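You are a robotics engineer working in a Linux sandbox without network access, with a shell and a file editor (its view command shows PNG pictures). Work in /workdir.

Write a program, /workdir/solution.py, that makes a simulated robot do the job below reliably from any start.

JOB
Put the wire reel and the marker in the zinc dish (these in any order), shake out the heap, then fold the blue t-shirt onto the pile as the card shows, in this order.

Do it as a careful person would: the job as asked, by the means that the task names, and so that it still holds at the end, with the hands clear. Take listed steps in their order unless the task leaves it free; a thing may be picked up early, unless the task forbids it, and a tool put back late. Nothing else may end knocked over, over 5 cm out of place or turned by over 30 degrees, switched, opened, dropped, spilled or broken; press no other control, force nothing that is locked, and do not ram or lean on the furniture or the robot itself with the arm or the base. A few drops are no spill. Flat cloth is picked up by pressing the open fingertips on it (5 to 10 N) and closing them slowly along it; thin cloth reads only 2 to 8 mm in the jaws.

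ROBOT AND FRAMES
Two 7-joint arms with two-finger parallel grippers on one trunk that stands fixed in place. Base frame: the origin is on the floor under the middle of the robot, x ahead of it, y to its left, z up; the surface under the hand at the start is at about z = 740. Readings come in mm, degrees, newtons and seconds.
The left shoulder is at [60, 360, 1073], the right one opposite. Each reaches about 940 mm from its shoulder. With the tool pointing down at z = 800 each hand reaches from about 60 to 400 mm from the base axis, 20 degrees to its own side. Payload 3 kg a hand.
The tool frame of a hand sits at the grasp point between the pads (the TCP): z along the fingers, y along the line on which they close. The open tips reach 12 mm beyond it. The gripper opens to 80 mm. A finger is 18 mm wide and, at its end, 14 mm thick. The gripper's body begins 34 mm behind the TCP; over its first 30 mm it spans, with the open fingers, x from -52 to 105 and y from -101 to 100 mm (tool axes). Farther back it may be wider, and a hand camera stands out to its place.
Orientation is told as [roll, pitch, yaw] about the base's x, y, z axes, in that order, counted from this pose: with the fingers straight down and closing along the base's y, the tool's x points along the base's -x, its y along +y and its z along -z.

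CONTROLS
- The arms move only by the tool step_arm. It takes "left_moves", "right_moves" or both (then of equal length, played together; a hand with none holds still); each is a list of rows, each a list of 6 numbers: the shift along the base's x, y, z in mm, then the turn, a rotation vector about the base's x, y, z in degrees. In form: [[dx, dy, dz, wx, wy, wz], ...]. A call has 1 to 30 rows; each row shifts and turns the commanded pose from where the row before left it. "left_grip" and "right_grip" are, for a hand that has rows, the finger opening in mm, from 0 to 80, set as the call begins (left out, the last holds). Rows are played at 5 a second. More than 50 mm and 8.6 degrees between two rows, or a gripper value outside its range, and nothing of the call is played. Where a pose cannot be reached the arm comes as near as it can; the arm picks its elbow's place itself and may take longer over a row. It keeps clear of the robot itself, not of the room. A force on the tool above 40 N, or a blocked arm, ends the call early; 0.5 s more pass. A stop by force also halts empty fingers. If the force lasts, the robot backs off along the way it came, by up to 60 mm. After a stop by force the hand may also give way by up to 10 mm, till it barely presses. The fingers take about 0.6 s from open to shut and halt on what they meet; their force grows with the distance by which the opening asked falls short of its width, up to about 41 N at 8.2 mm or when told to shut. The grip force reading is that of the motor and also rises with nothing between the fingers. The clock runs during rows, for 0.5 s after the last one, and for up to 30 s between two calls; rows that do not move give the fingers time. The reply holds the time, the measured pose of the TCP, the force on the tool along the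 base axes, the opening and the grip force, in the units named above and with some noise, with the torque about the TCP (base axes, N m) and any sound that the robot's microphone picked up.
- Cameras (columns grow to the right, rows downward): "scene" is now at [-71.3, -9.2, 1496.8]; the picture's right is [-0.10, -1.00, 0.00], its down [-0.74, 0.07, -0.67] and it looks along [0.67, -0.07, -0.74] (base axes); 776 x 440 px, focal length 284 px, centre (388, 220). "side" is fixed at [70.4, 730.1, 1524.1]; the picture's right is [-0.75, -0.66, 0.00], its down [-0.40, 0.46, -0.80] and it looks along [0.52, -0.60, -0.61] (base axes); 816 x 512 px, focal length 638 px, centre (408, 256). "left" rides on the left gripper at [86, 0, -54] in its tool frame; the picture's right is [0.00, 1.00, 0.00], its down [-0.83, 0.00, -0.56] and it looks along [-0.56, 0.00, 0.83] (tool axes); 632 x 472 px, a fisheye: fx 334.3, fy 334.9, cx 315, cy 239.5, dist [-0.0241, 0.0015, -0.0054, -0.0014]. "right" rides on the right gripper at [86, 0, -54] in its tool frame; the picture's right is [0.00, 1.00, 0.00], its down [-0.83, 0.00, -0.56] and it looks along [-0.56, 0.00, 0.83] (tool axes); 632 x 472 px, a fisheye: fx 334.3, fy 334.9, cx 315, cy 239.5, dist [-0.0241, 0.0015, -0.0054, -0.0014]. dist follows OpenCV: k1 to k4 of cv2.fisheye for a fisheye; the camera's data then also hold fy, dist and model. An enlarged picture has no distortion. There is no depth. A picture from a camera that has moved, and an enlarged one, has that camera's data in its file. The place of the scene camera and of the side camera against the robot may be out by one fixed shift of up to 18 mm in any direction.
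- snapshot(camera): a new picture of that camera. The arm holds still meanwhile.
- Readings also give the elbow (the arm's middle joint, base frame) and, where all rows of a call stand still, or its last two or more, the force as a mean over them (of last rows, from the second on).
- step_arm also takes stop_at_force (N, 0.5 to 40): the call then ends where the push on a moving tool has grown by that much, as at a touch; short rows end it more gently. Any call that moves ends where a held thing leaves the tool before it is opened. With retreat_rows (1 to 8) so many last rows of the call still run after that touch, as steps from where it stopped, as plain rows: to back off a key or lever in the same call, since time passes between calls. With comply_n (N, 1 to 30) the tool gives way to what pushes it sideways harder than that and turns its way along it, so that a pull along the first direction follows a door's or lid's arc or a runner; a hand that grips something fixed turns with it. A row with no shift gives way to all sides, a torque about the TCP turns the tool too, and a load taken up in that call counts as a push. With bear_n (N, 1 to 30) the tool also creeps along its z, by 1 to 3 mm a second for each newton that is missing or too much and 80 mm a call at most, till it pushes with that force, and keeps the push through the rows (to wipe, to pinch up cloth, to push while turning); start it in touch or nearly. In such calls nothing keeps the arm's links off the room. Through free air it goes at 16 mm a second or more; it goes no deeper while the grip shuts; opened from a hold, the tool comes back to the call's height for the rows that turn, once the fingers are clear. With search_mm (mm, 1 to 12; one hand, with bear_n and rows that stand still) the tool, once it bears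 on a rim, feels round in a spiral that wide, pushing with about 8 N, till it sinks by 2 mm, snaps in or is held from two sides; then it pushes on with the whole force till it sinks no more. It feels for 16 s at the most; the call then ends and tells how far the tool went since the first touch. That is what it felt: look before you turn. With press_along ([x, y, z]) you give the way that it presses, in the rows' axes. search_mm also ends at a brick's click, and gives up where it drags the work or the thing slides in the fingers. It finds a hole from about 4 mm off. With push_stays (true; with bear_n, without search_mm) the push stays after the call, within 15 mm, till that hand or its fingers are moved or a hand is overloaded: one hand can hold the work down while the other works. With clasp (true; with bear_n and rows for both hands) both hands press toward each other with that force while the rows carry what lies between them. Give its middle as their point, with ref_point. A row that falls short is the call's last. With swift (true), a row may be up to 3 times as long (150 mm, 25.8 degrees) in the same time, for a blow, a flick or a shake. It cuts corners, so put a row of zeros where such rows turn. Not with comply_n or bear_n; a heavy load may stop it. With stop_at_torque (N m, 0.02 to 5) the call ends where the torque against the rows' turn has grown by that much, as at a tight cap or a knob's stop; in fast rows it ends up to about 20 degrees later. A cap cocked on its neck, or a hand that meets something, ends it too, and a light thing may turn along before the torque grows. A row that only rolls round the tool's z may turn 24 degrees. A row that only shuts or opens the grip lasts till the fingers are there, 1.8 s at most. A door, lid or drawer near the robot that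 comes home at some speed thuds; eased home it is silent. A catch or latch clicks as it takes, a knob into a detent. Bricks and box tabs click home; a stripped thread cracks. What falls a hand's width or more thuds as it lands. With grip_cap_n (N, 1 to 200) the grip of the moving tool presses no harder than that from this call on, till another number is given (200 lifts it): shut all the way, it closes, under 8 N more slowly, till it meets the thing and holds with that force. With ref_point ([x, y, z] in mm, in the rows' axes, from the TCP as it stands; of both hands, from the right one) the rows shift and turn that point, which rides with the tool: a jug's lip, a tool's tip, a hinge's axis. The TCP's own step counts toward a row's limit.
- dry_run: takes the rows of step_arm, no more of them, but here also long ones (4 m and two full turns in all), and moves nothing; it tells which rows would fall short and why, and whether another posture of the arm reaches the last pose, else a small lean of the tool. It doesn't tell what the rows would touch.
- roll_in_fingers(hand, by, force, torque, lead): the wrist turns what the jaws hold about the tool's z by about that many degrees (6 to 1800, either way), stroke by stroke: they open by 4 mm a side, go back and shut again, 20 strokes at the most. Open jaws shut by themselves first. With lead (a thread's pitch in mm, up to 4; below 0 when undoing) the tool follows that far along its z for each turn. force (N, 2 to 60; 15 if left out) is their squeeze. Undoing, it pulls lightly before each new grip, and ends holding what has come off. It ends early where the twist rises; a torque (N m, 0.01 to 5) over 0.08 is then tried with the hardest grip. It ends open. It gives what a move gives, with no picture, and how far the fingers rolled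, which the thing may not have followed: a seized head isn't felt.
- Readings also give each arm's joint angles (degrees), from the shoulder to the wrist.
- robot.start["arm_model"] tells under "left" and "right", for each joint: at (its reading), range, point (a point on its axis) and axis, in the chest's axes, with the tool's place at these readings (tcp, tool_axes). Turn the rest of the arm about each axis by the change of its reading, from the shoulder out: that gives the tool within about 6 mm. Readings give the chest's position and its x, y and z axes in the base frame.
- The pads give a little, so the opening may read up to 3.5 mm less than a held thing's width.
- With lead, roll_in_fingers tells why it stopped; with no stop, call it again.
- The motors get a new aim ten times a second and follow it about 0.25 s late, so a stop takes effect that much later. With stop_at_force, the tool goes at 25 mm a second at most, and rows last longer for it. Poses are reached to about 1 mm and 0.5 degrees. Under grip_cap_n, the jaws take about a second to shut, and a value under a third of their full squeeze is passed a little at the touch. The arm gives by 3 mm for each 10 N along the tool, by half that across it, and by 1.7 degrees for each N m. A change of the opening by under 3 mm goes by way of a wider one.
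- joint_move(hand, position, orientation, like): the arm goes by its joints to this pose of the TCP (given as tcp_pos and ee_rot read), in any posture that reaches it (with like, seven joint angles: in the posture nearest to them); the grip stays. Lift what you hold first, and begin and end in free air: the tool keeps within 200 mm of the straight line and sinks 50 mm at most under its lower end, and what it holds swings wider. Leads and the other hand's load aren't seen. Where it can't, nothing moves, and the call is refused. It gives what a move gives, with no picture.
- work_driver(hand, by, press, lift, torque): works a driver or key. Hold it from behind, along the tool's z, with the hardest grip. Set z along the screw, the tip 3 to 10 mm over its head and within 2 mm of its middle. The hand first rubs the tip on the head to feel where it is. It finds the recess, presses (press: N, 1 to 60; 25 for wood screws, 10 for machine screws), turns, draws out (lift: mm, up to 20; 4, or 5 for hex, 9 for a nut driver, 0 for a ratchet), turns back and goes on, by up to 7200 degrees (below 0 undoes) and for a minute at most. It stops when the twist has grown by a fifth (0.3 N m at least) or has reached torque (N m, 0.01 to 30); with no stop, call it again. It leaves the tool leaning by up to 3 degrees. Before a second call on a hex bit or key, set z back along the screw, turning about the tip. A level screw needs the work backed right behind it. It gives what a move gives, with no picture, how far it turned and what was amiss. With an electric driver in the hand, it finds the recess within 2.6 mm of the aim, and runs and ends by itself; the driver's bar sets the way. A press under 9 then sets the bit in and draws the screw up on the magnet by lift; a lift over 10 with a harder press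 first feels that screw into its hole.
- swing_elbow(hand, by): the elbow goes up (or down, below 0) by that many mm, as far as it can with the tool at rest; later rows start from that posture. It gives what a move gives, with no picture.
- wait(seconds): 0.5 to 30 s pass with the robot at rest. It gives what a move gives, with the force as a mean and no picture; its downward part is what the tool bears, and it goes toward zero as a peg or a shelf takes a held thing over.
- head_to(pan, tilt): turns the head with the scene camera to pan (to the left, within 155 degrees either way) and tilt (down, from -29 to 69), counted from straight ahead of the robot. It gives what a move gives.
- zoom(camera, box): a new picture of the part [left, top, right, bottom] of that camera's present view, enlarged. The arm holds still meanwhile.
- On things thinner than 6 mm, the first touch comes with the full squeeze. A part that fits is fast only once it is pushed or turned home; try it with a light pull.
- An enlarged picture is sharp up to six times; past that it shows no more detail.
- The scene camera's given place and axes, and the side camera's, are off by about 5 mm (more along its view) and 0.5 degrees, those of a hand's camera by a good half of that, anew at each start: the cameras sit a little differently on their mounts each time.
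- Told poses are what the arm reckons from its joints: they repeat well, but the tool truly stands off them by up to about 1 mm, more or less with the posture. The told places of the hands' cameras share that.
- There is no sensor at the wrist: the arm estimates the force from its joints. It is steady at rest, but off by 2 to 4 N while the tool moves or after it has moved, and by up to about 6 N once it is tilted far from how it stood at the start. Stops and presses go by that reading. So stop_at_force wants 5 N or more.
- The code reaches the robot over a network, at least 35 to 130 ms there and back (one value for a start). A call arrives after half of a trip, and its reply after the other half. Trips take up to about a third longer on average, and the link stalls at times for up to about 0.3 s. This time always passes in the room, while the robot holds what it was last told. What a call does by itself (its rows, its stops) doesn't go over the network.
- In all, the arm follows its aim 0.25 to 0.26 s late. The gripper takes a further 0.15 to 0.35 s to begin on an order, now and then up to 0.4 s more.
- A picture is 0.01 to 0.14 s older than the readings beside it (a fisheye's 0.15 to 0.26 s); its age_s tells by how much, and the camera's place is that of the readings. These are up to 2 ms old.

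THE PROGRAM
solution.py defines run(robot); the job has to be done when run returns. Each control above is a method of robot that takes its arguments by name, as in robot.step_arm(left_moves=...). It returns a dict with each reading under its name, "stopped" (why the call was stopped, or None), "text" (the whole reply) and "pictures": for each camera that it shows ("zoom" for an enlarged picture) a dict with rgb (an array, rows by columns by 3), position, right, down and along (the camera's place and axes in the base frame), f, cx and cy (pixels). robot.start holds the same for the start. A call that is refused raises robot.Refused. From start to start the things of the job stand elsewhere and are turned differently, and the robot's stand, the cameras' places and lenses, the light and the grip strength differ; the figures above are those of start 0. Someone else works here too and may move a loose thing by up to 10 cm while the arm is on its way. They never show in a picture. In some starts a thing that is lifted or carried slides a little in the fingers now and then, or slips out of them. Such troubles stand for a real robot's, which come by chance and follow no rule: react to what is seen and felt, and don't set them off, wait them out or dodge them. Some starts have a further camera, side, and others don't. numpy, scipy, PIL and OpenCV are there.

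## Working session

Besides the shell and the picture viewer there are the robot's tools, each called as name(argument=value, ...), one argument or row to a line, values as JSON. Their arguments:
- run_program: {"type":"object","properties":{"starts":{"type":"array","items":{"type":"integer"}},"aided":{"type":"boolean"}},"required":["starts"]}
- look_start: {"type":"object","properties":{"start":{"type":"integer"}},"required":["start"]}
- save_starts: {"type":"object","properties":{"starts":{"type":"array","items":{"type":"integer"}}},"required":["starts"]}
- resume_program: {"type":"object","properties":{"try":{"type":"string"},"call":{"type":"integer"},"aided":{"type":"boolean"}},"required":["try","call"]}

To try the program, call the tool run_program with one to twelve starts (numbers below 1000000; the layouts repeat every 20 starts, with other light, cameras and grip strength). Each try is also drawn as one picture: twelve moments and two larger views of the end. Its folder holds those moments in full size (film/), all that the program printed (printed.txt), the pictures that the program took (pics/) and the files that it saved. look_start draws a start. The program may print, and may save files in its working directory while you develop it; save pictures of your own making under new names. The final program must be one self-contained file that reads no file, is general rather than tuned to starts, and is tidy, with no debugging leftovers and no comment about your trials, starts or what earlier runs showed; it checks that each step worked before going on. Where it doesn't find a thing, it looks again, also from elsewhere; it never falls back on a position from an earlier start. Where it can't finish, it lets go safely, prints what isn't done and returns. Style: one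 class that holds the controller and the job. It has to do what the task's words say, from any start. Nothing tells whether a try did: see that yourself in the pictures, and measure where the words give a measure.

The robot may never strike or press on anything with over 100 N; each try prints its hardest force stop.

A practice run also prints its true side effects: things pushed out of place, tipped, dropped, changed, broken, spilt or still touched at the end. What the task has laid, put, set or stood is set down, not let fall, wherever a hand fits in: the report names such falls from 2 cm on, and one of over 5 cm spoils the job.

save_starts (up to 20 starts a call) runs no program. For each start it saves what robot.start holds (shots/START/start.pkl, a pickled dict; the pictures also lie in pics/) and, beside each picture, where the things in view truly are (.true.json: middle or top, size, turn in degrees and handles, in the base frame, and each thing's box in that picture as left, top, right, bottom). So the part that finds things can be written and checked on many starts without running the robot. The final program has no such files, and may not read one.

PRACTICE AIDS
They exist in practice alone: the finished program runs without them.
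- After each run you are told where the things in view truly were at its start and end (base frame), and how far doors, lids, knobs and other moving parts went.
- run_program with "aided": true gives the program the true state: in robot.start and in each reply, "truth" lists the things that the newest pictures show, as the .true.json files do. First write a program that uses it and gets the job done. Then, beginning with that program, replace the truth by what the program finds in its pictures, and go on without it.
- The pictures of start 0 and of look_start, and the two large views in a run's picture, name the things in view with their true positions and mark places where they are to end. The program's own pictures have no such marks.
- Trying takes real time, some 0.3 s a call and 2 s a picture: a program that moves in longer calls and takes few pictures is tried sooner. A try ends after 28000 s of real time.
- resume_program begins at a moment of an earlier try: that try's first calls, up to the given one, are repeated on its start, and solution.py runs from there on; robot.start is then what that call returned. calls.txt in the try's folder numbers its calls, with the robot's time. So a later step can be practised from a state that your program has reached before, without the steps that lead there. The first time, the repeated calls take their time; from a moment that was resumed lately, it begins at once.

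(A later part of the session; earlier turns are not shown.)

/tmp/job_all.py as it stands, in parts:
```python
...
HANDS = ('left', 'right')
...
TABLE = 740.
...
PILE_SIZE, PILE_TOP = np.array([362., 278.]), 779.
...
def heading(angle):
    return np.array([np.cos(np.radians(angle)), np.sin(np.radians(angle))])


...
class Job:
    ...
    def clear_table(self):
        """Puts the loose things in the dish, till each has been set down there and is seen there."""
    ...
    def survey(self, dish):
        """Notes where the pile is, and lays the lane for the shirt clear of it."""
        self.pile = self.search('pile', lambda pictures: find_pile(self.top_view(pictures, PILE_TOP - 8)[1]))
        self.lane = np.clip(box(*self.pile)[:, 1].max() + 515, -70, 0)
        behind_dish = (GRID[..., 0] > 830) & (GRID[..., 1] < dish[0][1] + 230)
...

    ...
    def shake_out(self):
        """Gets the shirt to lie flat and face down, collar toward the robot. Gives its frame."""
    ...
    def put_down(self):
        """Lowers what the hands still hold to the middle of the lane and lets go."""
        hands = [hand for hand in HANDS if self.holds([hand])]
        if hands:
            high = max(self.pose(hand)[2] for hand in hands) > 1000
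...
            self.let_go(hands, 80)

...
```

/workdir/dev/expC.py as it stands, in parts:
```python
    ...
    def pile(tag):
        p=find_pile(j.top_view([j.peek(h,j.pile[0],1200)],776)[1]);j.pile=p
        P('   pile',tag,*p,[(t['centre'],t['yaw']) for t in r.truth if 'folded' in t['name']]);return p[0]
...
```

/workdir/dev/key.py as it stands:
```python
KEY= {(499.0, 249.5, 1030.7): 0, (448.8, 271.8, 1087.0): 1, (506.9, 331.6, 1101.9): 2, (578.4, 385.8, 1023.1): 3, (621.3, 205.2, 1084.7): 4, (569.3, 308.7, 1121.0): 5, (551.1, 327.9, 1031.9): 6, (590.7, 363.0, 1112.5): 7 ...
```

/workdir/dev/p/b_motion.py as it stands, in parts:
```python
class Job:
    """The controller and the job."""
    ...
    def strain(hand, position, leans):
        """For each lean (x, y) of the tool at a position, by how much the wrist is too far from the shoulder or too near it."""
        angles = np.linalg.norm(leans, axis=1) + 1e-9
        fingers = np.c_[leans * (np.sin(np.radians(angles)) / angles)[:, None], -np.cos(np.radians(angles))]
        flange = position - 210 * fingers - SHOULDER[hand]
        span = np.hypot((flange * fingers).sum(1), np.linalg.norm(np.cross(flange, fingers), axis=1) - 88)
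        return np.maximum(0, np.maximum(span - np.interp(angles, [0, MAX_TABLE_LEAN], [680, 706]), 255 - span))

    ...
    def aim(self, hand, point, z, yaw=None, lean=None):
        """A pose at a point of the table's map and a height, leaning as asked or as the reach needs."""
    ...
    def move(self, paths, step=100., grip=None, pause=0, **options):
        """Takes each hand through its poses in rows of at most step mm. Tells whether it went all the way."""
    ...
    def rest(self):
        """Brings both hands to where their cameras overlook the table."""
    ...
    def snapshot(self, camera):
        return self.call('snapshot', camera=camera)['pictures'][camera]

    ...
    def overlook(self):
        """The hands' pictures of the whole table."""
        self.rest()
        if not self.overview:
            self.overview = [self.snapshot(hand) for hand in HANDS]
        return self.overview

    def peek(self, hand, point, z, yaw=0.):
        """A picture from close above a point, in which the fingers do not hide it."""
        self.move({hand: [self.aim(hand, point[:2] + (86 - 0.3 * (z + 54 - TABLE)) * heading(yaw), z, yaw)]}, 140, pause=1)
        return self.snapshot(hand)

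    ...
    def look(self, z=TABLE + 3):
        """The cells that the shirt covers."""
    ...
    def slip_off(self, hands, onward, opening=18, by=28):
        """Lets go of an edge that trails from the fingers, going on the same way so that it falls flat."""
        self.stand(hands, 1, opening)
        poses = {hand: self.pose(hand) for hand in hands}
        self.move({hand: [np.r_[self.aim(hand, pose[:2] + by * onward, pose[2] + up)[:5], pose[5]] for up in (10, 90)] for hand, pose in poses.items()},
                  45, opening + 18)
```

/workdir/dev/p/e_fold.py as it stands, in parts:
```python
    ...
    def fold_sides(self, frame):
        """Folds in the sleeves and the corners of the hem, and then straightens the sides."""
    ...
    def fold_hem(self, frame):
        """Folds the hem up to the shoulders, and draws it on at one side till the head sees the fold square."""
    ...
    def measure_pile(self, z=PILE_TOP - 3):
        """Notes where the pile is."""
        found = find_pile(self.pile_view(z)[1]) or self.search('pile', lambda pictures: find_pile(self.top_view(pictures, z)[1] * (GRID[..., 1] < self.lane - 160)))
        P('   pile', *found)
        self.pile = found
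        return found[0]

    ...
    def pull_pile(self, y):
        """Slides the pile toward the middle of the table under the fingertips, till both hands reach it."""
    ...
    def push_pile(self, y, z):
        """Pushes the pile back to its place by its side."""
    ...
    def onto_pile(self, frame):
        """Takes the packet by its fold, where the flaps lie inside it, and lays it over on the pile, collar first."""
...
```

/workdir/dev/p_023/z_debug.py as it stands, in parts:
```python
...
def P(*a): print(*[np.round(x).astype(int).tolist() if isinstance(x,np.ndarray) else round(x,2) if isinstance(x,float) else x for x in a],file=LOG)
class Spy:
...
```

```bash
cd /workdir/dev; cat p/c_things.py p/d_unfold.py
```

```text
    # ---- clearing the table ----

    def locate(self, name, pictures):
        """Where a loose thing is, and the bearing of its long side, or None."""
        z = TABLE + THINGS[name][1]
        sightings = [(picture['position'], find_thing(name, *self.top_view([picture], z))) for picture in pictures]
        sightings = [(origin, found) for origin, found in sightings if found]
        if not sightings:
            return None
        point, miss = meet([(origin, np.r_[found[0], z]) for origin, found in sightings])
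        if len(sightings) < 2 or miss > 20 or point[2] < z + 30:
            point = np.r_[sightings[-1][1][0], z]
        return point, sightings[-1][1][2]

    def pick(self, name, point, angle, clearance):
        """Takes a loose thing with the right hand, after a close look from where it is about to reach down."""
        length, width = THINGS[name][0]
        opening = min(80, width + clearance)
        for _ in range(4):
            yaw = self.yaw_for('right', point, angle + 90) if length > width else 0.
            self.move({'right': [self.aim('right', point, 1000, yaw)]}, 140, 80)
            found = find_thing(name, *self.top_view([self.peek('right', point, point[2] + 150, yaw)], point[2] + 5))
            if found is None:
                return False
            shift, point, angle = np.linalg.norm(found[0] - point[:2]), np.r_[found[0], point[2]], found[2]
            if shift < 25:
                break
        yaw = self.yaw_for('right', point, angle + 90) if length > width else 0.
        goal = self.aim('right', point, point[2], yaw)
        goal[2] += self.tip_drop(goal, opening) + 3 - THINGS[name][1]
        self.move({'right': [goal + [0, 0, 70, 0, 0, 0], goal + [0, 0, 32, 0, 0, 0]]}, 60, opening)
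        self.move({'right': [goal]}, 8, stop_at_force=10)
        if self.pose('right')[2] < goal[2] + 8:
            self.stand(['right'], 1, 0)
        if width - 22 < self.opening('right') < width + 12 and self.opening('right') > 8:
            return True
        self.let_go(['right'], opening)
        return False

    def put_in_dish(self, name, dish):
        """Carries the held thing to the dish, low over its rim, and sets it down in it. Tells whether that went well."""
        grasp, held = self.pose('right'), self.opening('right')
        yaw = self.yaw_for('right', dish[0], dish[1] + 90 * (THINGS[name][0][0] > THINGS[name][0][1]))

        def carried(poses, step, **options):
            self.move({'right': poses}, step, **options)
            return self.opening('right') > held - 9

        spot = dish[0] + THINGS[name][3] * heading(wrap(dish[1] + 90, 180))
        goal = self.aim('right', spot, grasp[2], yaw, max(8, self.lean_needed('right', np.r_[spot, TABLE])))
        over = goal + [0, 0, 44, 0, 0, 0]
        beside = over + [-30, 170, 0, 0, 0, 0]
        high = max(950 if grasp[1] > beside[1] + 250 else 850, grasp[2] + 60)
        placed = carried([self.aim('right', grasp, high), self.aim('right', beside, high, yaw), beside], 80) and carried([over], 45)
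        placed = placed and carried([goal], 6, stop_at_force=6) and self.pose('right')[2] < goal[2] + 20
        if not placed and self.opening('right') > 8:
            self.move({'right': [self.aim('right', self.pose('right'), over[2]), beside]}, 45)
            self.move({'right': [beside - [0, 0, 48, 0, 0, 0]]}, 6, stop_at_force=6)
        self.let_go(['right'], min(80, held + 13))
        return placed

    def clear_table(self):
        """Puts the loose things in the dish, till each has been set down there and is seen there."""
        def dish_in(pictures):
            return find_dish(self.top_view(pictures, TABLE + 13)[1])

        dish, unsettled = None, set()
        for _ in range(10):
            rough = self.search('dish', dish_in)
            if dish is None or np.linalg.norm(rough[0] - dish[0]) > 28:
                dish = dish_in([self.peek('right', rough[0], 1060)]) or rough
            inside = depth_inside(region(box(dish[0], DISH_SIZE, dish[1])))
            for name in THINGS:
                point, angle = self.search(name, lambda pictures: self.locate(name, pictures))
                P('   thing', name, point, angle, dish[0], dish[1])
                in_dish = lookup(inside, [point[:2]])[0] > 0
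                if name in unsettled or not in_dish:
                    unsettled.discard(name)
                    if self.pick(name, point + [0, 0, 4 * in_dish], angle, 18 if in_dish else 60) and not self.put_in_dish(name, dish):
                        unsettled.add(name)
                    break
            else:
                return dish
        raise Failed('the reel and the marker are not both in the dish')

    def survey(self, dish):
        """Notes where the pile is, and lays the lane for the shirt clear of it."""
        self.pile = self.search('pile', lambda pictures: find_pile(self.top_view(pictures, PILE_TOP - 8)[1]))
        self.lane = np.clip(box(*self.pile)[:, 1].max() + 515, -70, 0)
        behind_dish = (GRID[..., 0] > 830) & (GRID[..., 1] < dish[0][1] + 230)
        self.taken |= region(box(dish[0], DISH_SIZE + 30, dish[1])) | behind_dish

    # ---- shaking out ----

    @staticmethod
    def facing(point, angle, distance, lean=66.):
        """A pose that points at a point along a bearing. At this lean the hand's camera looks about level."""
        return np.r_[point[:2] - distance * heading(angle), point[2], angle, lean * heading(angle)]

    def shake(self, hands, by=90.):
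        ends = {hand: self.aim(hand, self.pose(hand), self.pose(hand)[2] + by) for hand in hands}
        self.carry({hand: [ends[hand], self.pose(hand)] * 2 for hand in hands}, 140)

    def grab_heap(self):
        """Takes hold of a heap by its top. Gives the hand that holds it, or None."""
        for z in (850, 805):
            depth = depth_inside(self.look(z - 60))
            core = GRID[depth > 0.5 * depth.max()]
            point = core[np.linalg.norm(core - GRID[depth > 0.7 * depth.max()].mean(0), axis=1).argmin()]
            hand = HANDS[int(point[1] < self.lane)]
            yaw = self.yaw_for(hand, point, 90)
            self.move({hand: [self.aim(hand, point, 980, yaw)]}, 120, 80)
            self.mind_elbow(hand)
            self.move({hand: [self.aim(hand, point, z, yaw)]})
            self.stand([hand], 1, 0)
            if self.holds([hand], 2):
                return hand
        return None

    def grab_sleeve(self, mask, collar, face_up):
        """Pinches up a sleeve of a shirt that lies spread, with the hand from which its print will hang toward the robot."""
        edge = outline(mask)
        hand, point = free_sleeve(mask)
        if collar is not None:
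            tip = max(place(collar, HALF_SHIRT[5] * [[1, 1], [-1, 1]]), key=lambda tip: tip[0])
            hand, point = HANDS[int(collar[1] < tip[1])], edge[np.linalg.norm(edge - tip, axis=1).argmin()]
        if area(mask) > 240e3:
            hand, point = 'left', edge[np.argmax(edge @ [-0.1, 1] - 1e3 * (edge[:, 0] < TABLE_EDGE + 40))]
        elif face_up:
            hand = OTHER[hand]
        beyond = np.linalg.norm(edge - SHOULDER[hand][:2], axis=1) > 858
        nearest = edge[np.argmin(np.linalg.norm(edge - point, axis=1) + 1e3 * beyond)]
        if np.linalg.norm(nearest - point) < 120:
            point = nearest
        else:
            hand = HANDS[int(point[1] < 0)]
        way = inward(mask, point)
        P('   grab', hand, point)
        if not self.pinch({hand: (point + 24 * way, self.yaw_for(hand, point, bearing(way)), way)}):
            raise Failed('the shirt could not be picked up')
        return hand

    def hang_up(self, holder):
        """Lets the shirt hang from one hand, with the other hand open beside it."""
        free, top = OTHER[holder], np.array([HANG_X, self.lane])
        if self.holds([free]):
            self.carry({hand: [self.aim(hand, (HANG_X - 30, self.lane + y * SIDE[hand]), z, -40 * SIDE[hand])]
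                        for hand, y, z in ((holder, 50, 1330), (free, 260, 1230))}, 120)
            self.stand([free], 1, 80)
        self.carry({holder: [self.aim(holder, self.pose(holder), max(1000, self.pose(holder)[2])),
                             self.aim(holder, top, HANG_Z, bearing(top - SHOULDER[holder][:2]))],
                    free: [self.aim(free, (500, self.lane + 340 * SIDE[free]), 1150, -60 * SIDE[free])]}, 120, grip={free: 80})
        self.shake([holder], -110)

    def take_lowest(self, holder):
        """Grasps the lowest point of the hanging shirt, a sleeve or a corner of the hem. Gives the span then held."""
        taker, top = OTHER[holder], self.pose(holder)[:3]
        for approach, above, deep in ((80, 25, 12), (50, 45, 18), (108, 60, 18), (70, 110, 25)):
            level = np.clip(lowest(*side_view(self.snapshot('scene'), top))[2], 885, 1300)
            rays = []
            for angle in (108, 70):
                self.repose(taker, self.facing([HANG_X, self.lane, level + 5], -angle * SIDE[taker], 290), SIDEWAYS_JOINTS)
                picture = self.snapshot(taker)
                rays.append((picture['position'], lowest(*side_view(picture, top))))
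            bottom = meet(rays)[0]
            P('   lowest', level, bottom, meet(rays)[1])
            bottom = np.r_[np.clip(bottom[:2], top[:2] - 150, top[:2] + 150), max(bottom[2] + above, 880)]
            angle = -approach * SIDE[taker]
            self.carry({taker: [self.facing(bottom, angle, 130, 72), self.facing(bottom, angle, -deep, 72)]})
            self.stand([taker], 1, 0)
            if self.holds([taker], 1.9):
                return np.linalg.norm(bottom - top)
            self.stand([taker], 1, 80)
            self.carry({taker: [self.facing(bottom, angle, 200, 72)]})
        raise Failed('the lowest point of the shirt could not be grasped')

    def span(self):
        return np.linalg.norm((self.pose('left') - self.pose('right'))[:2])

    def sweep(self, span, way, step=100., twist=0., **options):
        """Takes an edge that both hands hold through places (x, y, z, turn), the turn counted from square to the robot.

        A twist turns the cloth between the hands toward the robot. At a narrow span the wrists lean apart."""
        paths = {}
        for hand, side in SIDE.items():
            poses = np.array([self.aim(hand, (x, y) + side * span / 2 * heading(90 + turn), z, turn - side * (90 + twist)) for x, y, z, turn in way])
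            poses[:, 5] = -side * np.maximum(-side * poses[:, 5], (215 - span) / 6)
            paths[hand] = poses
        self.carry(paths, step, **options)

    def spread(self, span, twist=0.):
        """Holds the shirt up between the hands, square to the robot."""
        self.sweep(span, [(SPREAD_X, self.lane, UNDER_SHELF, 0)], twist=twist)

    def front_view(self):
        """The shirt between the hands as the head sees it: points, cloth mask and colours."""
        left, right = (self.pose(hand)[:3] for hand in HANDS)
        picture = self.snapshot('scene')
        points, mask, _ = side_view(picture, (left + right) / 2, max((left - right)[1] / 2 + 40, 330))
        return points, mask, sample(picture, points)[0]

    def tighten(self, widest):
        """Widens the hold by as much as the upper edge sags."""
        for _ in range(2):
            points, mask, _ = self.front_view()
            span, middle = self.span(), mask.shape[1] // 2
            sag = self.pose('left')[2] - np.median(points[mask[:, middle - 15:middle + 15].argmax(0), 0, 2]) - 25
            wider = min(widest, np.hypot(span, 2 * max(sag, 0)))
            P('   sag', sag, span, wider)
            if wider < span + 8:
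                return
            self.spread(wider)

    def lower(self, start, end, y, top, bottom, twist=0., curve=1.35):
        """Lays the hanging shirt down from its lower end on, the hands going from x = start to x = end, at first faster than they sink."""
        self.sweep(self.span(), [(start + (end - start) * t, y, top + (bottom - top) * t ** curve, 0) for t in np.linspace(0, 1, 15)], 120, twist)

    def farthest(self, y, z):
        """The largest x to which both hands can take what they hold."""
        shoulder = SHOULDER['left']
        return shoulder[0] + np.sqrt(915 ** 2 - (z - shoulder[2]) ** 2 - (abs(y) - self.span() / 2 + shoulder[1]) ** 2)

    def lay(self, start, end, top, bottom, twist=0.):
        """Lays the hanging shirt down in the lane, toward the robot, and lets go of it."""
        start = min(start, self.farthest(self.lane, top))
        self.sweep(self.span(), [(start, self.lane, max(top, self.pose('left')[2]), 0)], 70, twist, pause=3)
        self.lower(start, end, self.lane, top, bottom, twist)
        self.slip_off(HANDS, heading(180))

    def open_in_air(self, holder, by_sleeve):
        """Passes the shirt on by its lowest point till it hangs open between two far corners, shakes it and lays it down."""
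        for tries in range(6):
            self.hang_up(holder)
            span, stay = self.take_lowest(holder), by_sleeve and tries < 1
            if span > 580:
                self.spread(span - 10)
                self.tighten(span + 30)
                self.shake(HANDS)
                hanging = self.front_view()[1].sum() * 9
                P('   diagonal', span, hanging)
                if hanging > (140e3 if stay else 100e3):
                    return self.lay(860, 300, TABLE + 505, TABLE + 60)
            if span < 580 or not stay:
                holder = OTHER[holder]
        raise Failed('the shirt does not hang open')

    def lay_by_shoulders(self, collar):
        """Takes a shirt whose collar lies face up by the shoulders, shakes it and lays it face down, hem first, toward the robot."""
        hold = HALF_SHIRT[4] + [-1, 17]
        spots = sorted(((place(collar, hold * [side, 1]), collar[2] - 25 * side) for side in (1, -1)), key=lambda spot: -spot[0][1])
        turn = wrap(bearing(spots[0][0] - spots[1][0]) - 90)
        if not self.pinch({hand: (point, self.yaw_for(hand, point, closing, 0.8 * turn - 70 * SIDE[hand]), heading(closing))
                           for hand, (point, closing) in zip(HANDS, spots)}):
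            raise Failed('the shoulders could not be pinched up')
        middle, span = (self.pose('left') + self.pose('right'))[:2] / 2, self.span()
        self.sweep(span - 15, [(*middle, 880, turn), (*(middle + [SPREAD_X, self.lane]) / 2, 1150, turn / 2)])
        self.spread(span - 6, 25)
        self.shake(HANDS)
        self.lay(940, COLLAR_X + 12 + hold[1], TABLE + SHIRT_LENGTH - hold[1] + 30, TABLE + 22, 11)

    def flat_frame(self, mask):
        """The shirt's frame if it lies flat, with its collar open toward the robot, where it can be folded; else None."""
        frame, across = np.array([COLLAR_X, self.lane, 0]), np.arange(-120, 121, 30)
        for _ in range(2):
            sides = extent(mask, frame, 350, 580)
            slope, middle = np.polyfit(np.arange(350, 580, 10), sides.mean(0), 1)
            skew, end = np.polyfit(across, far_edge(mask, frame, across), 1)
            turn = np.degrees(np.arctan((slope - skew) / 2))
            frame = np.r_[place(frame, (middle + 460 * slope, end + 462 - SHIRT_LENGTH)) - 460 * heading(frame[2] + turn), frame[2] + turn]
        collar = lookup(mask.astype(float), [(max(TABLE_EDGE + 12, frame[0] + 70), frame[1] + u) for u in range(-100, 101, 20)]).mean()
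        widths, crook = sides[0] - sides[1], np.ptp(far_edge(mask, frame, across))
        P('   flat', frame, np.percentile(widths, [10, 50, 90]), collar, np.degrees(slope), np.degrees(skew), crook)
        if collar > 0.9 and np.median(widths) > 2 * HALF_WIDTH - 36 and crook < 24 and abs(frame[2]) < 8 \
                and -50 < frame[0] - COLLAR_X < 35 and abs(frame[1] - self.lane) < 50:
            return frame
        return None

    def shake_out(self):
        """Gets the shirt to lie flat and face down, collar toward the robot. Gives its frame."""
        self.call('head_to', pan=0, tilt=25)
        for _ in range(16):
            try:
                mask = self.look()
                shown = print_mask(self.colours, mask).sum()
                P('   fits', round(area(mask)), print_mask(self.colours, mask).sum())
                frame = self.flat_frame(mask) if area(mask) > 240e3 and shown < 50 else None
                if frame is not None:
                    return frame
                collar, miss = fit_collar(mask)
                P('   collar', collar, miss)
                if miss > 3.8 or area(mask) < 110e3:
                    collar = None
                if collar is not None and shown > 50 and abs(wrap(collar[2] - 180)) < 75:
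                    self.lay_by_shoulders(collar)
                else:
                    holder = self.grab_heap() if area(mask) < 55e3 else None
                    self.open_in_air(holder or self.grab_sleeve(mask, collar, shown > 250), area(mask) > 110e3)
            except Failed as trouble:
                print(trouble)
                P('FAILED', trouble)
                self.put_down()
        raise Failed('the shirt does not lie flat')

    def put_down(self):
        """Lowers what the hands still hold to the middle of the lane and lets go."""
        hands = [hand for hand in HANDS if self.holds([hand])]
        if hands:
            high = max(self.pose(hand)[2] for hand in hands) > 1000
            self.move({hand: [self.aim(hand, (x, self.lane + 40 + 120 * SIDE[hand]), z) for x, z in [(720, 1300)] * int(high) + [(450, 850)]] for hand in hands})
            self.let_go(hands, 80)
```

```bash
cd /workdir/dev; cat p/e_fold.py p/z_debug.py; cat sim/run1.py sim/ex.py; cat expI.py
```

```text
    # ---- folding ----

    def head_view(self, z):
        return self.top_view([self.snapshot('scene')], z)[1]

    def seen_sides(self, frame, first, last):
        """How far the cloth reaches to the left and to the right (u) between two v, as the head sees it; NaN where an arm hides it."""
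        blueness, sides = self.head_view(TABLE + 5), []
        for side in SIDE.values():
            reach = 70 + crossings(blueness, frame, np.array([(70 * side, v) for v in range(first, last, 10)]), (side, 0))
            P('      edges', side, np.nan_to_num(reach)[::2])
            sides.append(side * np.nanpercentile(reach, 20) if np.isfinite(reach).sum() > 3 else np.nan)
        return np.array(sides)

    def seen_skew(self, frame):
        """The slope dv/du of the cross fold as the head sees it between the wrists."""
        across = np.arange(-110, 111, 10.)
        reach = crossings(self.head_view(TABLE + 10), frame, np.array([(u, 250) for u in across]), (0, 1))
        seen = np.isfinite(reach)
        P('      fold', np.nan_to_num(reach + 250)[::2])
        return stats.theilslopes(reach[seen], across[seen])[0] if seen.sum() > 9 else 0.

    def turn_over(self, moves, closing, opening, surface=TABLE, height=26):
        """Pinches the shirt for each hand (point, way into the cloth, goal) and carries it over in an arc, to a height over the table."""
        if not self.pinch({hand: (point, self.yaw_for(hand, point, closing), way) for hand, (point, way, _) in moves.items()}, opening, 1.5, surface):
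            raise Failed('the shirt could not be pinched up for a fold')
        arcs = {}
        for hand, (point, _, goal) in moves.items():
            start, onward = self.pose(hand)[:2], unit(goal - point)
            goal = goal - (start - point) @ onward * onward
            rise = 0.36 * np.linalg.norm(goal - start)
            arcs[hand] = [self.aim(hand, start + (goal - start) * (1 - np.cos(t)) / 2, TABLE + max(height, 26 + rise * np.sin(t) ** 0.8))
                          for t in np.linspace(0, 3.1415, 9)[1:]]
        self.carry(arcs, 70)

    def draw(self, hand, shift, z):
        """Slowly draws on the cloth that a hand holds."""
        self.carry({hand: [self.aim(hand, self.pose(hand)[:2] + shift, z)]}, 25, pause=1)

    def fold_sleeve(self, frame, hand, scale):
        """Folds a sleeve in, and draws it on till the head sees the fold where it should be."""
        side = SIDE[hand]
        way = heading(frame[2] - 90 * side)
        u, v = outermost(self.look(), frame, hand, 0, *self.sleeving[1:]) - [self.sleeving[0] * side, 0]
        P('   sleeve', hand, u, v)
        self.turn_over({hand: (place(frame, (u, v)), way, place(frame, (side * (2 * HALF_STRIP + 72) - u, v)))}, frame[2] + 90, 36, height=50)
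        for _ in range(4):
            excess = side * np.polyval(scale, self.seen_sides(frame, 110, 340)[HANDS.index(hand)]) - HALF_STRIP - 5
            by = min(1.4 * np.nan_to_num(excess), 50, side * unplace(frame, self.pose(hand)[:2])[0] + 85)
            P('   excess', excess, by, unplace(frame, self.pose(hand)[:2]))
            if by < 7:
                break
            self.draw(hand, by * way, TABLE + 50)
        self.carry({hand: [self.aim(hand, self.pose(hand)[:2] + 5 * way, TABLE + 30)]})
        self.slip_off([hand], way)

    def fold_edge(self, frame, hand, mask, spot, flat_spot):
        """Folds in the bit of the edge that lies at a place (u, v), and lay at another while the shirt was flat."""
        point, side = place(frame, spot), SIDE[hand]
        way = inward(mask, point)
        u, v = unplace(frame, place(frame, flat_spot) + 15 * way)
        P('   corner', hand, spot, flat_spot)
        self.turn_over({hand: (point + 15 * way, way, place(frame, (side * (2 * HALF_STRIP + 32) - u, v)))}, 90, 34)
        self.slip_off([hand], heading(frame[2] - 90 * side))

    def draw_in(self, frame, hand, spot):
        """Narrows the strip where its side bulges to a place (u, v), by drawing the flap on top farther in."""
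        way = heading(frame[2] - 90 * SIDE[hand])
        point = place(frame, spot) + 36 * way
        P('   draw_in', hand, spot)
        if self.pinch({hand: (point, self.yaw_for(hand, point, frame[2] + 90), -way)}, 32, 1.2, TABLE + 4):
            self.draw(hand, (1.6 * (abs(spot[0]) - HALF_STRIP) + 4) * way, TABLE + 28)
            self.slip_off([hand], way, by=18)

    def fold_sides(self, frame):
        """Folds in the sleeves and the corners of the hem, and then straightens the sides."""
        flat = self.look()
        self.call('head_to', pan=0, tilt=55)
        sides = np.median(extent(flat, frame, 340, 480), axis=1)
        seen = self.seen_sides(frame, 340, 480)
        scale = np.polyfit(np.where(np.abs(seen - sides) < 45, seen, sides), sides, 1)
        P('   scale', sides, seen)
        for hand in HANDS:
            self.fold_sleeve(frame, hand, scale)
        last = {'left': 720, 'right': CLEAR_OF_CARD - frame[0]}
        for hand in HANDS:
            mask = self.look()
            corner, flat_corner = (outermost(cloth, frame, hand, 0.5, 450, last[hand]) for cloth in (mask, flat))
            if abs(corner[0]) > HALF_STRIP + 6:
                self.fold_edge(frame, hand, mask, corner, flat_corner)
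        for _ in range(self.touches):
            mask = self.look(TABLE + 6)
            P('   strip', *extent(mask, frame, 80, 680)[:, ::4])
            reach = ndimage.uniform_filter1d(np.abs(extent(mask, frame, 100, 640)), 3, axis=1)
            side, row = np.unravel_index(reach.argmax(), reach.shape)
            hand, spot = HANDS[side], np.array([SIDE[HANDS[side]] * reach.max(), np.clip(100 + 10 * row, 120, 610)])
            if reach.max() < HALF_STRIP + 10:
                break
            if reach.max() > HALF_STRIP + 48:
                self.fold_edge(frame, hand, mask, spot, spot)
            else:
                self.draw_in(frame, hand, spot)

    @staticmethod
    def far_points(mask, frame, half_span):
        """For each hand, a place (u, v) on the far edge of the folded shirt, as far from its middle as a function of its half width says."""
        end = far_edge(mask, frame, [0])[0]
        sides = np.median(extent(mask, frame, end - 90, end - 30), axis=1)
        across = sides.mean() + half_span(np.ptp(sides) / 2) * np.array([1, -1])
        return dict(zip(HANDS, np.c_[across, far_edge(mask, frame, across - [10, -10])]))

    def fold_hem(self, frame):
        """Folds the hem up to the shoulders, and draws it on at one side till the head sees the fold square."""
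        mask, back = self.look(TABLE + 5), -heading(frame[2])
        P('   strip', *extent(mask, frame, 80, 680)[:, ::4])
        ends = self.far_points(mask, frame, lambda half: max(113, half - 24))
        P('   hem', *ends.values())
        self.turn_over({hand: (place(frame, (u, v - 16)), back, place(frame, (u, 2 * FOLDED_LENGTH + 68 - (v - 16))))
                        for hand, (u, v) in ends.items()}, frame[2] + 90, 34, TABLE + 3, 38)
        skew = self.seen_skew(frame) * self.span()
        P('   skew', skew)
        if abs(skew) > 12:
            self.draw(HANDS[int(skew < 0)], min(1.4 * abs(skew), 40) * back, TABLE + 38)
        self.slip_off(HANDS, back)

    # ---- the pile ----

    def pile_view(self, z):
        """Colours and blueness round the pile, as seen from straight above it."""
        colours, blueness = self.top_view([self.peek('right', self.pile[0], 1200)], z)
        return colours, blueness * (GRID[..., 1] < max(self.lane - HALF_STRIP - 30, self.pile[0][1] + 175))

    def measure_pile(self, z=PILE_TOP - 3):
        """Notes where the pile is."""
        found = find_pile(self.pile_view(z)[1]) or self.search('pile', lambda pictures: find_pile(self.top_view(pictures, z)[1] * (GRID[..., 1] < self.lane - 160)))
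        P('   pile', *found)
        self.pile = found
        return found[0]

    def shove(self, y, **options):
        """Moves the right hand across to y against the pile, going on where the pile's rocking stops it."""
        for _ in range(8):
            if self.move({'right': [self.pose('right') + [0, y - self.pose('right')[1], 0, 0, 0, 0]]}, 10, **options):
                return
            if options:
                self.stand(['right'], 4, **options)

    def pull_pile(self, y):
        """Slides the pile toward the middle of the table under the fingertips, till both hands reach it."""
        for _ in range(6):
            middle = self.measure_pile()
            if middle[1] > y - 22:
                return
            pose = self.aim('right', middle + [10, 0], PILE_TOP + 24, 0, (-20, 0))
            self.move({'right': [pose + [0, 0, 120, 0, 0, 0], pose]}, 100, 70)
            self.stand(['right'], 8, bear_n=18, press_along=[0, 0, -1])
            self.shove(y + 8, bear_n=18, press_along=[0, 0, -1])
            self.pile = self.pose('right')[:2] - [10, 10], *self.pile[1:]
            self.move({'right': [self.raised('right', 120)]})
        raise Failed('the pile could not be pulled into reach')

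    def push_pile(self, y, z):
        """Pushes the pile back to its place by its side."""
        for _ in range(6):
            middle = self.measure_pile(z)
            if middle[1] < y + 15:
                return
            pose = self.aim('right', middle + [10, self.pile[1][1] / 2 + 36], TABLE + 16, 90, (0, -30))
            self.move({'right': [pose + [0, 0, 190, 0, 0, 0], pose + [0, 0, 30, 0, 0, 0]]}, 100, 78)
            self.move({'right': [pose]}, 15)
            self.shove(y + PILE_SIZE[1] / 2 + 21)
            self.pile = middle + [0, min(0, self.pose('right')[1] - pose[1] + 20)], *self.pile[1:]
            self.move({'right': [self.pose('right') + [0, 30, up, 0, 0, 0] for up in (0, 150)]})
        raise Failed('the pile is not back in its place')

    def onto_pile(self, frame):
        """Takes the packet by its fold, where the flaps lie inside it, and lays it over on the pile, collar first."""
        mask, back = self.look(TABLE + 10), -heading(frame[2])
        ends = self.far_points(mask, frame, lambda half: np.clip(2 * half - self.narrow, 76, 105))
        P('   packet', *ends.values(), *extent(mask, frame, 80, 360)[:, ::3])
        edges = {hand: place(frame, end) for hand, end in ends.items()}
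        if self.depth:
            held = self.scoop(edges, frame[2])
        else:
            held = self.pinch({hand: (edge + 10 * back, frame[2] - 90 * SIDE[hand], back) for hand, edge in edges.items()}, 50, 3., TABLE + 10)
        if not held:
            raise Failed('the folded shirt could not be picked up')
        length = np.mean([v for _, v in ends.values()]) + 10
        (x, y), (pile_x, pile_y) = (self.pose('left') + self.pose('right'))[:2] / 2, self.pile[0]
        near, high = pile_x - self.pile[1][0] / 2, PILE_TOP + length + 45
        start = min(near + length + 5, self.farthest(pile_y, high))
        P('   near', near, length, start)
        self.sweep(self.span(), [(x, y, 850, frame[2]), ((x + start) / 2, y, 1020, 0), (start, y, high, 0), (start, pile_y, high, 0)], 70, pause=1)
        self.snapshot('scene')
        self.lower(start, near + 28, pile_y, PILE_TOP + length - 30, PILE_TOP + 34, curve=1.2)
        self.slip_off(HANDS, heading(180), 26, 40)


import time
LOG=open('log.txt','w',buffering=1)
def P(*a): print(*[np.round(x).astype(int).tolist() if isinstance(x,np.ndarray) else round(x,2) if isinstance(x,float) else x for x in a],file=LOG)
class Spy:
    def __init__(s,robot): s.r=robot;s.start=robot.start;s.Refused=robot.Refused;s.t0=time.time();s.n=0;s.truth=robot.start.get('truth');s.last=None;s.cap=4200
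    def __getattr__(s,name):
        def f(**k):
            import sys
            fr=sys._getframe(1);st=[]
            while fr and len(st)<3:
                if fr.f_code.co_name not in('call','move','stand','snapshot','<listcomp>','<dictcomp>','run','<module>','_run_code','_run_module_as_main'): st.append(fr.f_code.co_name)
                fr=fr.f_back
            if time.time()-s.t0>s.cap: raise TimeoutError
            o=getattr(s.r,name)(**k);s.n+=1
            hs=[h for h in HANDS if h+'_moves' in k or k.get('hand')==h];I=lambda v:','.join('%d'%round(x) for x in v)
            P(f"#{s.n} t{o.get('time_s',0):.1f}|{time.time()-s.t0:.0f} {'<'.join(st[:2])} {name if name!='step_arm' else len(k[hs[0]+'_moves'])} {k.get('camera','')}",*[f"{h[0]}:{I(o[h+'_tcp_pos'])} F{I(o[h+'_wrist_force'])} w{o[h+'_gripper_width']} r[{I(o[h+'_ee_rot'])}] q[{I(o[h+'_joint angles'])}]" for h in hs])
            ex=[l for l in o['text'].split('\n') if l and not l.startswith(('time_s','left_','right_','chest','head','left joints','right joints','stops so far'))]
            if ex and name not in('snapshot','zoom'): P('     !',' / '.join(ex)[:330])
            if 'truth' in o:
                s.truth=o['truth'];t=s.thing('blue t-shirt')
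                if t and name in('snapshot','zoom'):
                    line='     shirt %s top %d open %.2f'%(' '.join(I(c) for c in t['own_corners']+[t['neck']]),t['top_z'],t['lies_open'])
                    if line!=s.last: P(line)
                    s.last=line
            return o
        return f
    def thing(s,n):
        T=[t for t in s.truth or [] if t['name']==n]
        return max(T,key=lambda t:t.get('centre',[0,0,0])[2]) if T else None
# runs /workdir/solution.py on the stand-in
import sys,os;sys.path.insert(0,'/workdir/dev/sim');from world import *
st=int(sys.argv[1]);os.makedirs(f'/tmp/r{st}',exist_ok=True);os.chdir(f'/tmp/r{st}');g={'__name__':'x'};exec(compile(open('/workdir/solution.py').read(),'/workdir/solution.py','exec'),g)
r=Robot(st,aided=True,c=18)
if 'KEY' in g: g['KEY'][tuple(r.start['left_tcp_pos'])]=st
g['run'](r);print(st,r.t,r.notes,r.score())
import sys,os,time,copy
sys.path.insert(0,'/workdir/dev/sim');from world import *
from sheet import sheet
def loadjob(parts=None):
    import glob
    src=''.join(open(f).read() for f in sorted(glob.glob('/workdir/dev/p/[a-y]_*.py')))
    g={'__name__':'job','P':lambda *a:print(*[np.round(x).astype(int).tolist() if isinstance(x,np.ndarray) else round(x,1) if isinstance(x,float) else x for x in a])};open('/tmp/job_all.py','w').write(src);exec(compile(src,'/tmp/job_all.py','exec'),g);return g
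box_=box;G=loadjob();globals().update({k:v for k,v in G.items() if k not in('project','__name__','__builtins__')})
def disp(im): return np.ascontiguousarray(im[::-1,::-1])
def px(p): c=to_cells(p);return (int(GRID.shape[1]-1-c[1]),int(GRID.shape[0]-1-c[0]))
def edges(r,n=300):
    """top view with the true boundary drawn: red top edge, green hem, yellow sleeve ends"""
    im=r.view(at=(600,r.off*.5-60,740),half=440,n=n);P=r.c.P;U=r.c.UV
    f=lambda p:(int(n*.65-(p[1]-r.off*.5+60)*n/880),int(n/2-(p[0]-600)*n/880))
    for uv,col in[((76,0),(0,0,255)),((216,70),(255,0,255)),((369,188),(0,255,255)),((280,312),(0,160,160)),((245,680),(0,255,0))]:
        for s in(1,-1): cv2.circle(im,f(r.at(s*uv[0],uv[1])),3,col,-1)
    return im
def clear(r):
    for o in r.obj.values(): o['p']=r.dish+[0,0,10]
    j=Job(r);j.lane=min(0,max(-70,r.pile[1]+140+515));j.taken|=(GRID[...,1]<r.pile[1]+152)&(GRID[...,0]<680)|(GRID[...,1]<-330+r.off)&(GRID[...,0]>850);return j
class Trace:
    """prints calls and keeps a film"""
    def __init__(s,r,verbose=1): s.r=r;s.start=r.start;s.Refused=Refused;s.v=verbose;s.film=[];s.n=0
    def __getattr__(s,name):
        def f(**k):
            r=s.r;n0=len(r.notes);o=getattr(r,name)(**k);s.n+=1;fr=sys._getframe(1);st=[]
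            while fr and len(st)<2:
                if fr.f_code.co_name not in('call','move','carry','stand','snapshot','<listcomp>','<dictcomp>','<module>'): st.append(fr.f_code.co_name)
                fr=fr.f_back
            hs=[h for h in HS if h+'_moves' in k];I=lambda v:','.join('%d'%round(x) for x in v)
            if hs and (s.v or len(r.notes)>n0):
                print(f'#{s.n} {r.t:.0f} {"<".join(st)}',*[f"{h[0]}:{I(r.p[h])}"+(f" [{I(r.c.UV[r.pin[h][0],:2].mean(0))}]" if r.pin[h] is not None else '') for h in hs],*r.notes[n0:][:2])
            if hs and s.v:
                c=dict(position=np.array([1040,420,1560.]),f=150,cx=100,cy=100);c['along']=unit([420,-30,1120]-c['position']);c['right']=unit(np.cross(c['along'],[0,0,1]));c['down']=np.cross(c['along'],c['right'])
                im=r.render(c,(200,200)).clip(0,255).astype(np.uint8)[:,:,::-1].copy();cv2.putText(im,str(s.n),(3,14),0,.5,(0,255,0),1);s.film.append(im)
            return o
        return f
SV=[];_sv=G['side_view']
def side_view_spy(picture,top,width=210.):
    P_,m,seen=_sv(picture,top,width);im=(255*(sample(picture,P_)[0][:,:,::-1]/255.)**.65).astype(np.uint8).copy()
    cv2.drawContours(im,cv2.findContours(m.astype(np.uint8),0,1)[0],-1,(0,255,0),1)
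    SV.append(cv2.resize(im,None,fx=.6,fy=.6));return P_,m,seen
G['side_view']=side_view_spy
def run(robot):
    r=Spy(robot);j=Job(r);st=KEY[tuple(robot.start['left_tcp_pos'])]
    half,py,cap,end={18:(76,-325,12,300),7:(76,-325,5,300),5:(76,-360,12,300),0:(76,-325,12,325)}[st];lane=0;j.lane=lane
    ln=j.lean_needed;j.lean_needed=lambda h,p:max(-cap,ln(h,p))
    def show(n): print(n,*[(h[0],np.round(j.pose(h)).astype(int).tolist(),np.round(j.now[h+'_joint angles']).astype(int).tolist(),np.round(j.now[h+'_elbow']).astype(int).tolist()) for h in HANDS[1:]],j.now['stopped'],j.now['time_s'])
    j.rest()
    j.move({h:[j.aim(h,(530,lane+half*s),990,-90*s)] for h,s in SIDE.items()},140,42)
    j.carry=lambda p,step=100.,**o:j.move(p,step,**o)
    high=PILE_TOP+405;start=min(655,j.farthest(py,high))
    j.sweep(2*half,[((530+start)/2,lane,1020,0),(start,lane,high,0),(start,py,high,0)],70,pause=1);show('over')
    j.lower(start,end,py,PILE_TOP+330,PILE_TOP+34,curve=1.2);show('down')
    j.slip_off(HANDS,heading(180),26,32);show('off')
    j.rest();show('rest')
    print(robot.start['arm_model']['right']['range'])
```

```bash
cd /workdir/dev; sed -i 's/\[680, 706\]), 255 - span))/[680, 706]), 238 - span))/' p/b_motion.py
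python3 - <<'E'
import re
s=open('p/e_fold.py').read()
s=s.replace("PILE_TOP + length - 30, PILE_TOP + 34, curve=1.2)\n        self.slip_off(HANDS, heading(180), 26, 40)","PILE_TOP + length - 30, PILE_TOP + 39, curve=1.2)\n        self.slip_off(HANDS, heading(180), 26, 32)")
open('p/e_fold.py','w').write(s)
s=open('sim/ex.py').read()
s=s.replace("j=Job(r);j.lane=","j=Job(r);j.pile=(np.array(r.pile[:2],float),PILE_SIZE,0.);j.lane=")
open('sim/ex.py','w').write(s)
E
cat > expJ.py <<'E'
def setup(j,k):
    j.sleeving=[(20,210,255),(12,170,230)][k%2]
    j.touches=5;j.narrow=193;j.stack=8
    j.depth=[30,42,0,30,42,30][k%6]
    j.stages=[(1,2/3,1/3),(1,)][(k//3+k//6)%2]
    P('VAR',j.sleeving,j.depth,len(j.stages))
def run(robot):
    r=Spy(robot);j=Job(r);st=KEY[tuple(robot.start['left_tcp_pos'])];r.cap=5400
    setup(j,ORDER.index(st) if st in ORDER else st)
    try:
        j.survey(j.clear_table());y=None
        while 1:
            r.cap=5400;F=j.shake_out();P('FLAT',F);r.cap=8000
            try:
                j.fold_sides(F);j.fold_hem(F)
                j.look(TABLE+10);j.peek('left',np.array([400.,j.lane]),1150);j.rest()
                if y is None: y=j.measure_pile()[1]
                j.pull_pile(np.clip(F[1]-335,-400,-335))
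                j.onto_pile(F);break
            except Failed as e: P('FAILED',e);j.put_down()
        j.overlook();j.peek('right',j.pile[0],1200)
        j.move({'left':[j.aim('left',j.pile[0]+[-20,330],z,-90,(0,-40)) for z in (1100,880)]});j.snapshot('left');j.rest()
        j.push_pile(y,795);j.rest()
    except Failed as e: P('FAILED',e)
    except TimeoutError: P('TIMEOUT')
ORDER=[18,7,5,17,0,8,2,3,15,10,1,4]
E
cat expJ.py key.py | ./mk.sh; cd sim; export OMP_NUM_THREADS=1; (time timeout 550 python3 run1.py 18) > /tmp/o18 2>&1 & (time timeout 550 python3 run1.py 7) > /tmp/o7 2>&1; wait; cat /tmp/o18 /tmp/o7
```

```text
18 585.4080000000613 ['set wire reel fall -4', 'set marker fall -4'] {'far': 214, 'near': 36, 'left': 816, 'right': -525, 'top': -15, 'printup': -1.0, 'neck': [-163.0, 683.0], 'indish': [True, True]}

real	1m58.388s
user	1m57.035s
sys	0m0.567s
7 1190.7263999986505 ['set wire reel fall -4', 'set marker fall -4'] {'far': 37, 'near': 23, 'left': 804, 'right': -337, 'top': -8, 'printup': 1.0, 'neck': [44.0, 859.0], 'indish': [True, True]}

real	3m27.844s
user	3m25.431s
sys	0m1.028s
```

```bash
cd /tmp; grep -v '^#' r18/log.txt | grep -v 'shirt [0-9]' | cut -c1-220 | tail -70; echo; grep -v '^#' r7/log.txt | grep -v 'shirt [0-9]' | grep -n 'FAILED\|FLAT' | head -30
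```

```text
   lowest 1056.15 [589, 8, 1081] 2.11
   lowest 885.0 [562, 48, 937] 1.67
   sag 74.0 671.2 687.32
   sag 59.0 687.4 697.45
   diagonal 681.22 178587
   fits 171231 0
   collar [451, 326, 234] 3.9109035
   grab left [656, -31]
   lowest 1034.28 [584, 27, 1062] 0.66
   lowest 939.29 [662, -20, 895] 7.34
   sag 59.0 712.5 722.21
   sag 44.0 722.2 727.54
   diagonal 722.48 189639
   fits 202688 675
   collar [503, -316, 123] 1.519398
   fits 287231 0
   flat [180, 5, -1] [472, 474, 476] 0.62 -0.14 -0.31 2.36
   collar [869, 46, 186] 10.708232
   grab left [303, 265]
   elbow left [-34.0, 234.0, 1359.0]
   lowest 885.0 [543, -41, 906] 6.57
   sag 44.0 702.2 707.69
   diagonal 712.28 193158
   fits 200456 262
   collar [536, 299, 230] 0.7497838
   fits 280312 0
   flat [166, -23, 5] [470, 470, 472] 0.53 0.74 0.21 3.74
   collar [856, -29, 176] 10.290511
   grab left [288, 247]
   elbow left [-46.0, 240.0, 1358.0]
   lowest 885.0 [540, -2, 920] 4.4
   sag 38.0 687.9 692.09
   diagonal 697.88 205020
   fits 205925 269
   collar [531, 319, 232] 1.1211288
   fits 281200 0
   flat [170, -21, 3] [470, 472, 474] 0.15 -0.1 -0.02 2.75
   collar [253, -149, 13] 7.526629
   grab left [293, 263]
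   elbow left [-36.0, 250.0, 1365.0]
   lowest 885.0 [593, -53, 899] 2.07
   sag 56.0 708.4 717.2
   sag 50.0 717.2 724.14
   diagonal 718.38 205983
   fits 203206 266
   collar [539, 313, 232] 0.80488527
   fits 278000 0
   flat [173, -10, 1] [474, 476, 476] 0.0 -0.15 -0.23 2.52
   collar [473, -267, 95] 10.12413
   grab left [292, 256]
   elbow left [-40.0, 242.0, 1361.0]
   lowest 914.82 [638, -85, 893] 2.54
   sag 47.0 717.5 723.63
   diagonal 727.45 197019
   fits 187762 0
   collar [531, 289, 227] 0.8755427
   grab left [663, -92]
   lowest 885.0 [571, -19, 875] 5.25
   sag 68.0 730.6 743.15
   sag 68.0 743.2 755.54
   diagonal 740.65 210150
   fits 204625 0
   collar [608, 205, 216] 1.6212983
   grab left [666, -191]
   lowest 885.0 [618, 59, 869] 0.74
   sag 38.0 738.9 742.8
   diagonal 748.86 205911
   fits 214944 302
   collar [623, 231, 219] 0.80194426
FAILED the shirt does not lie flat

60:FLAT [175, -33, 5]
95:FAILED the pile could not be pulled into reach
210:FAILED the shirt does not lie flat
```

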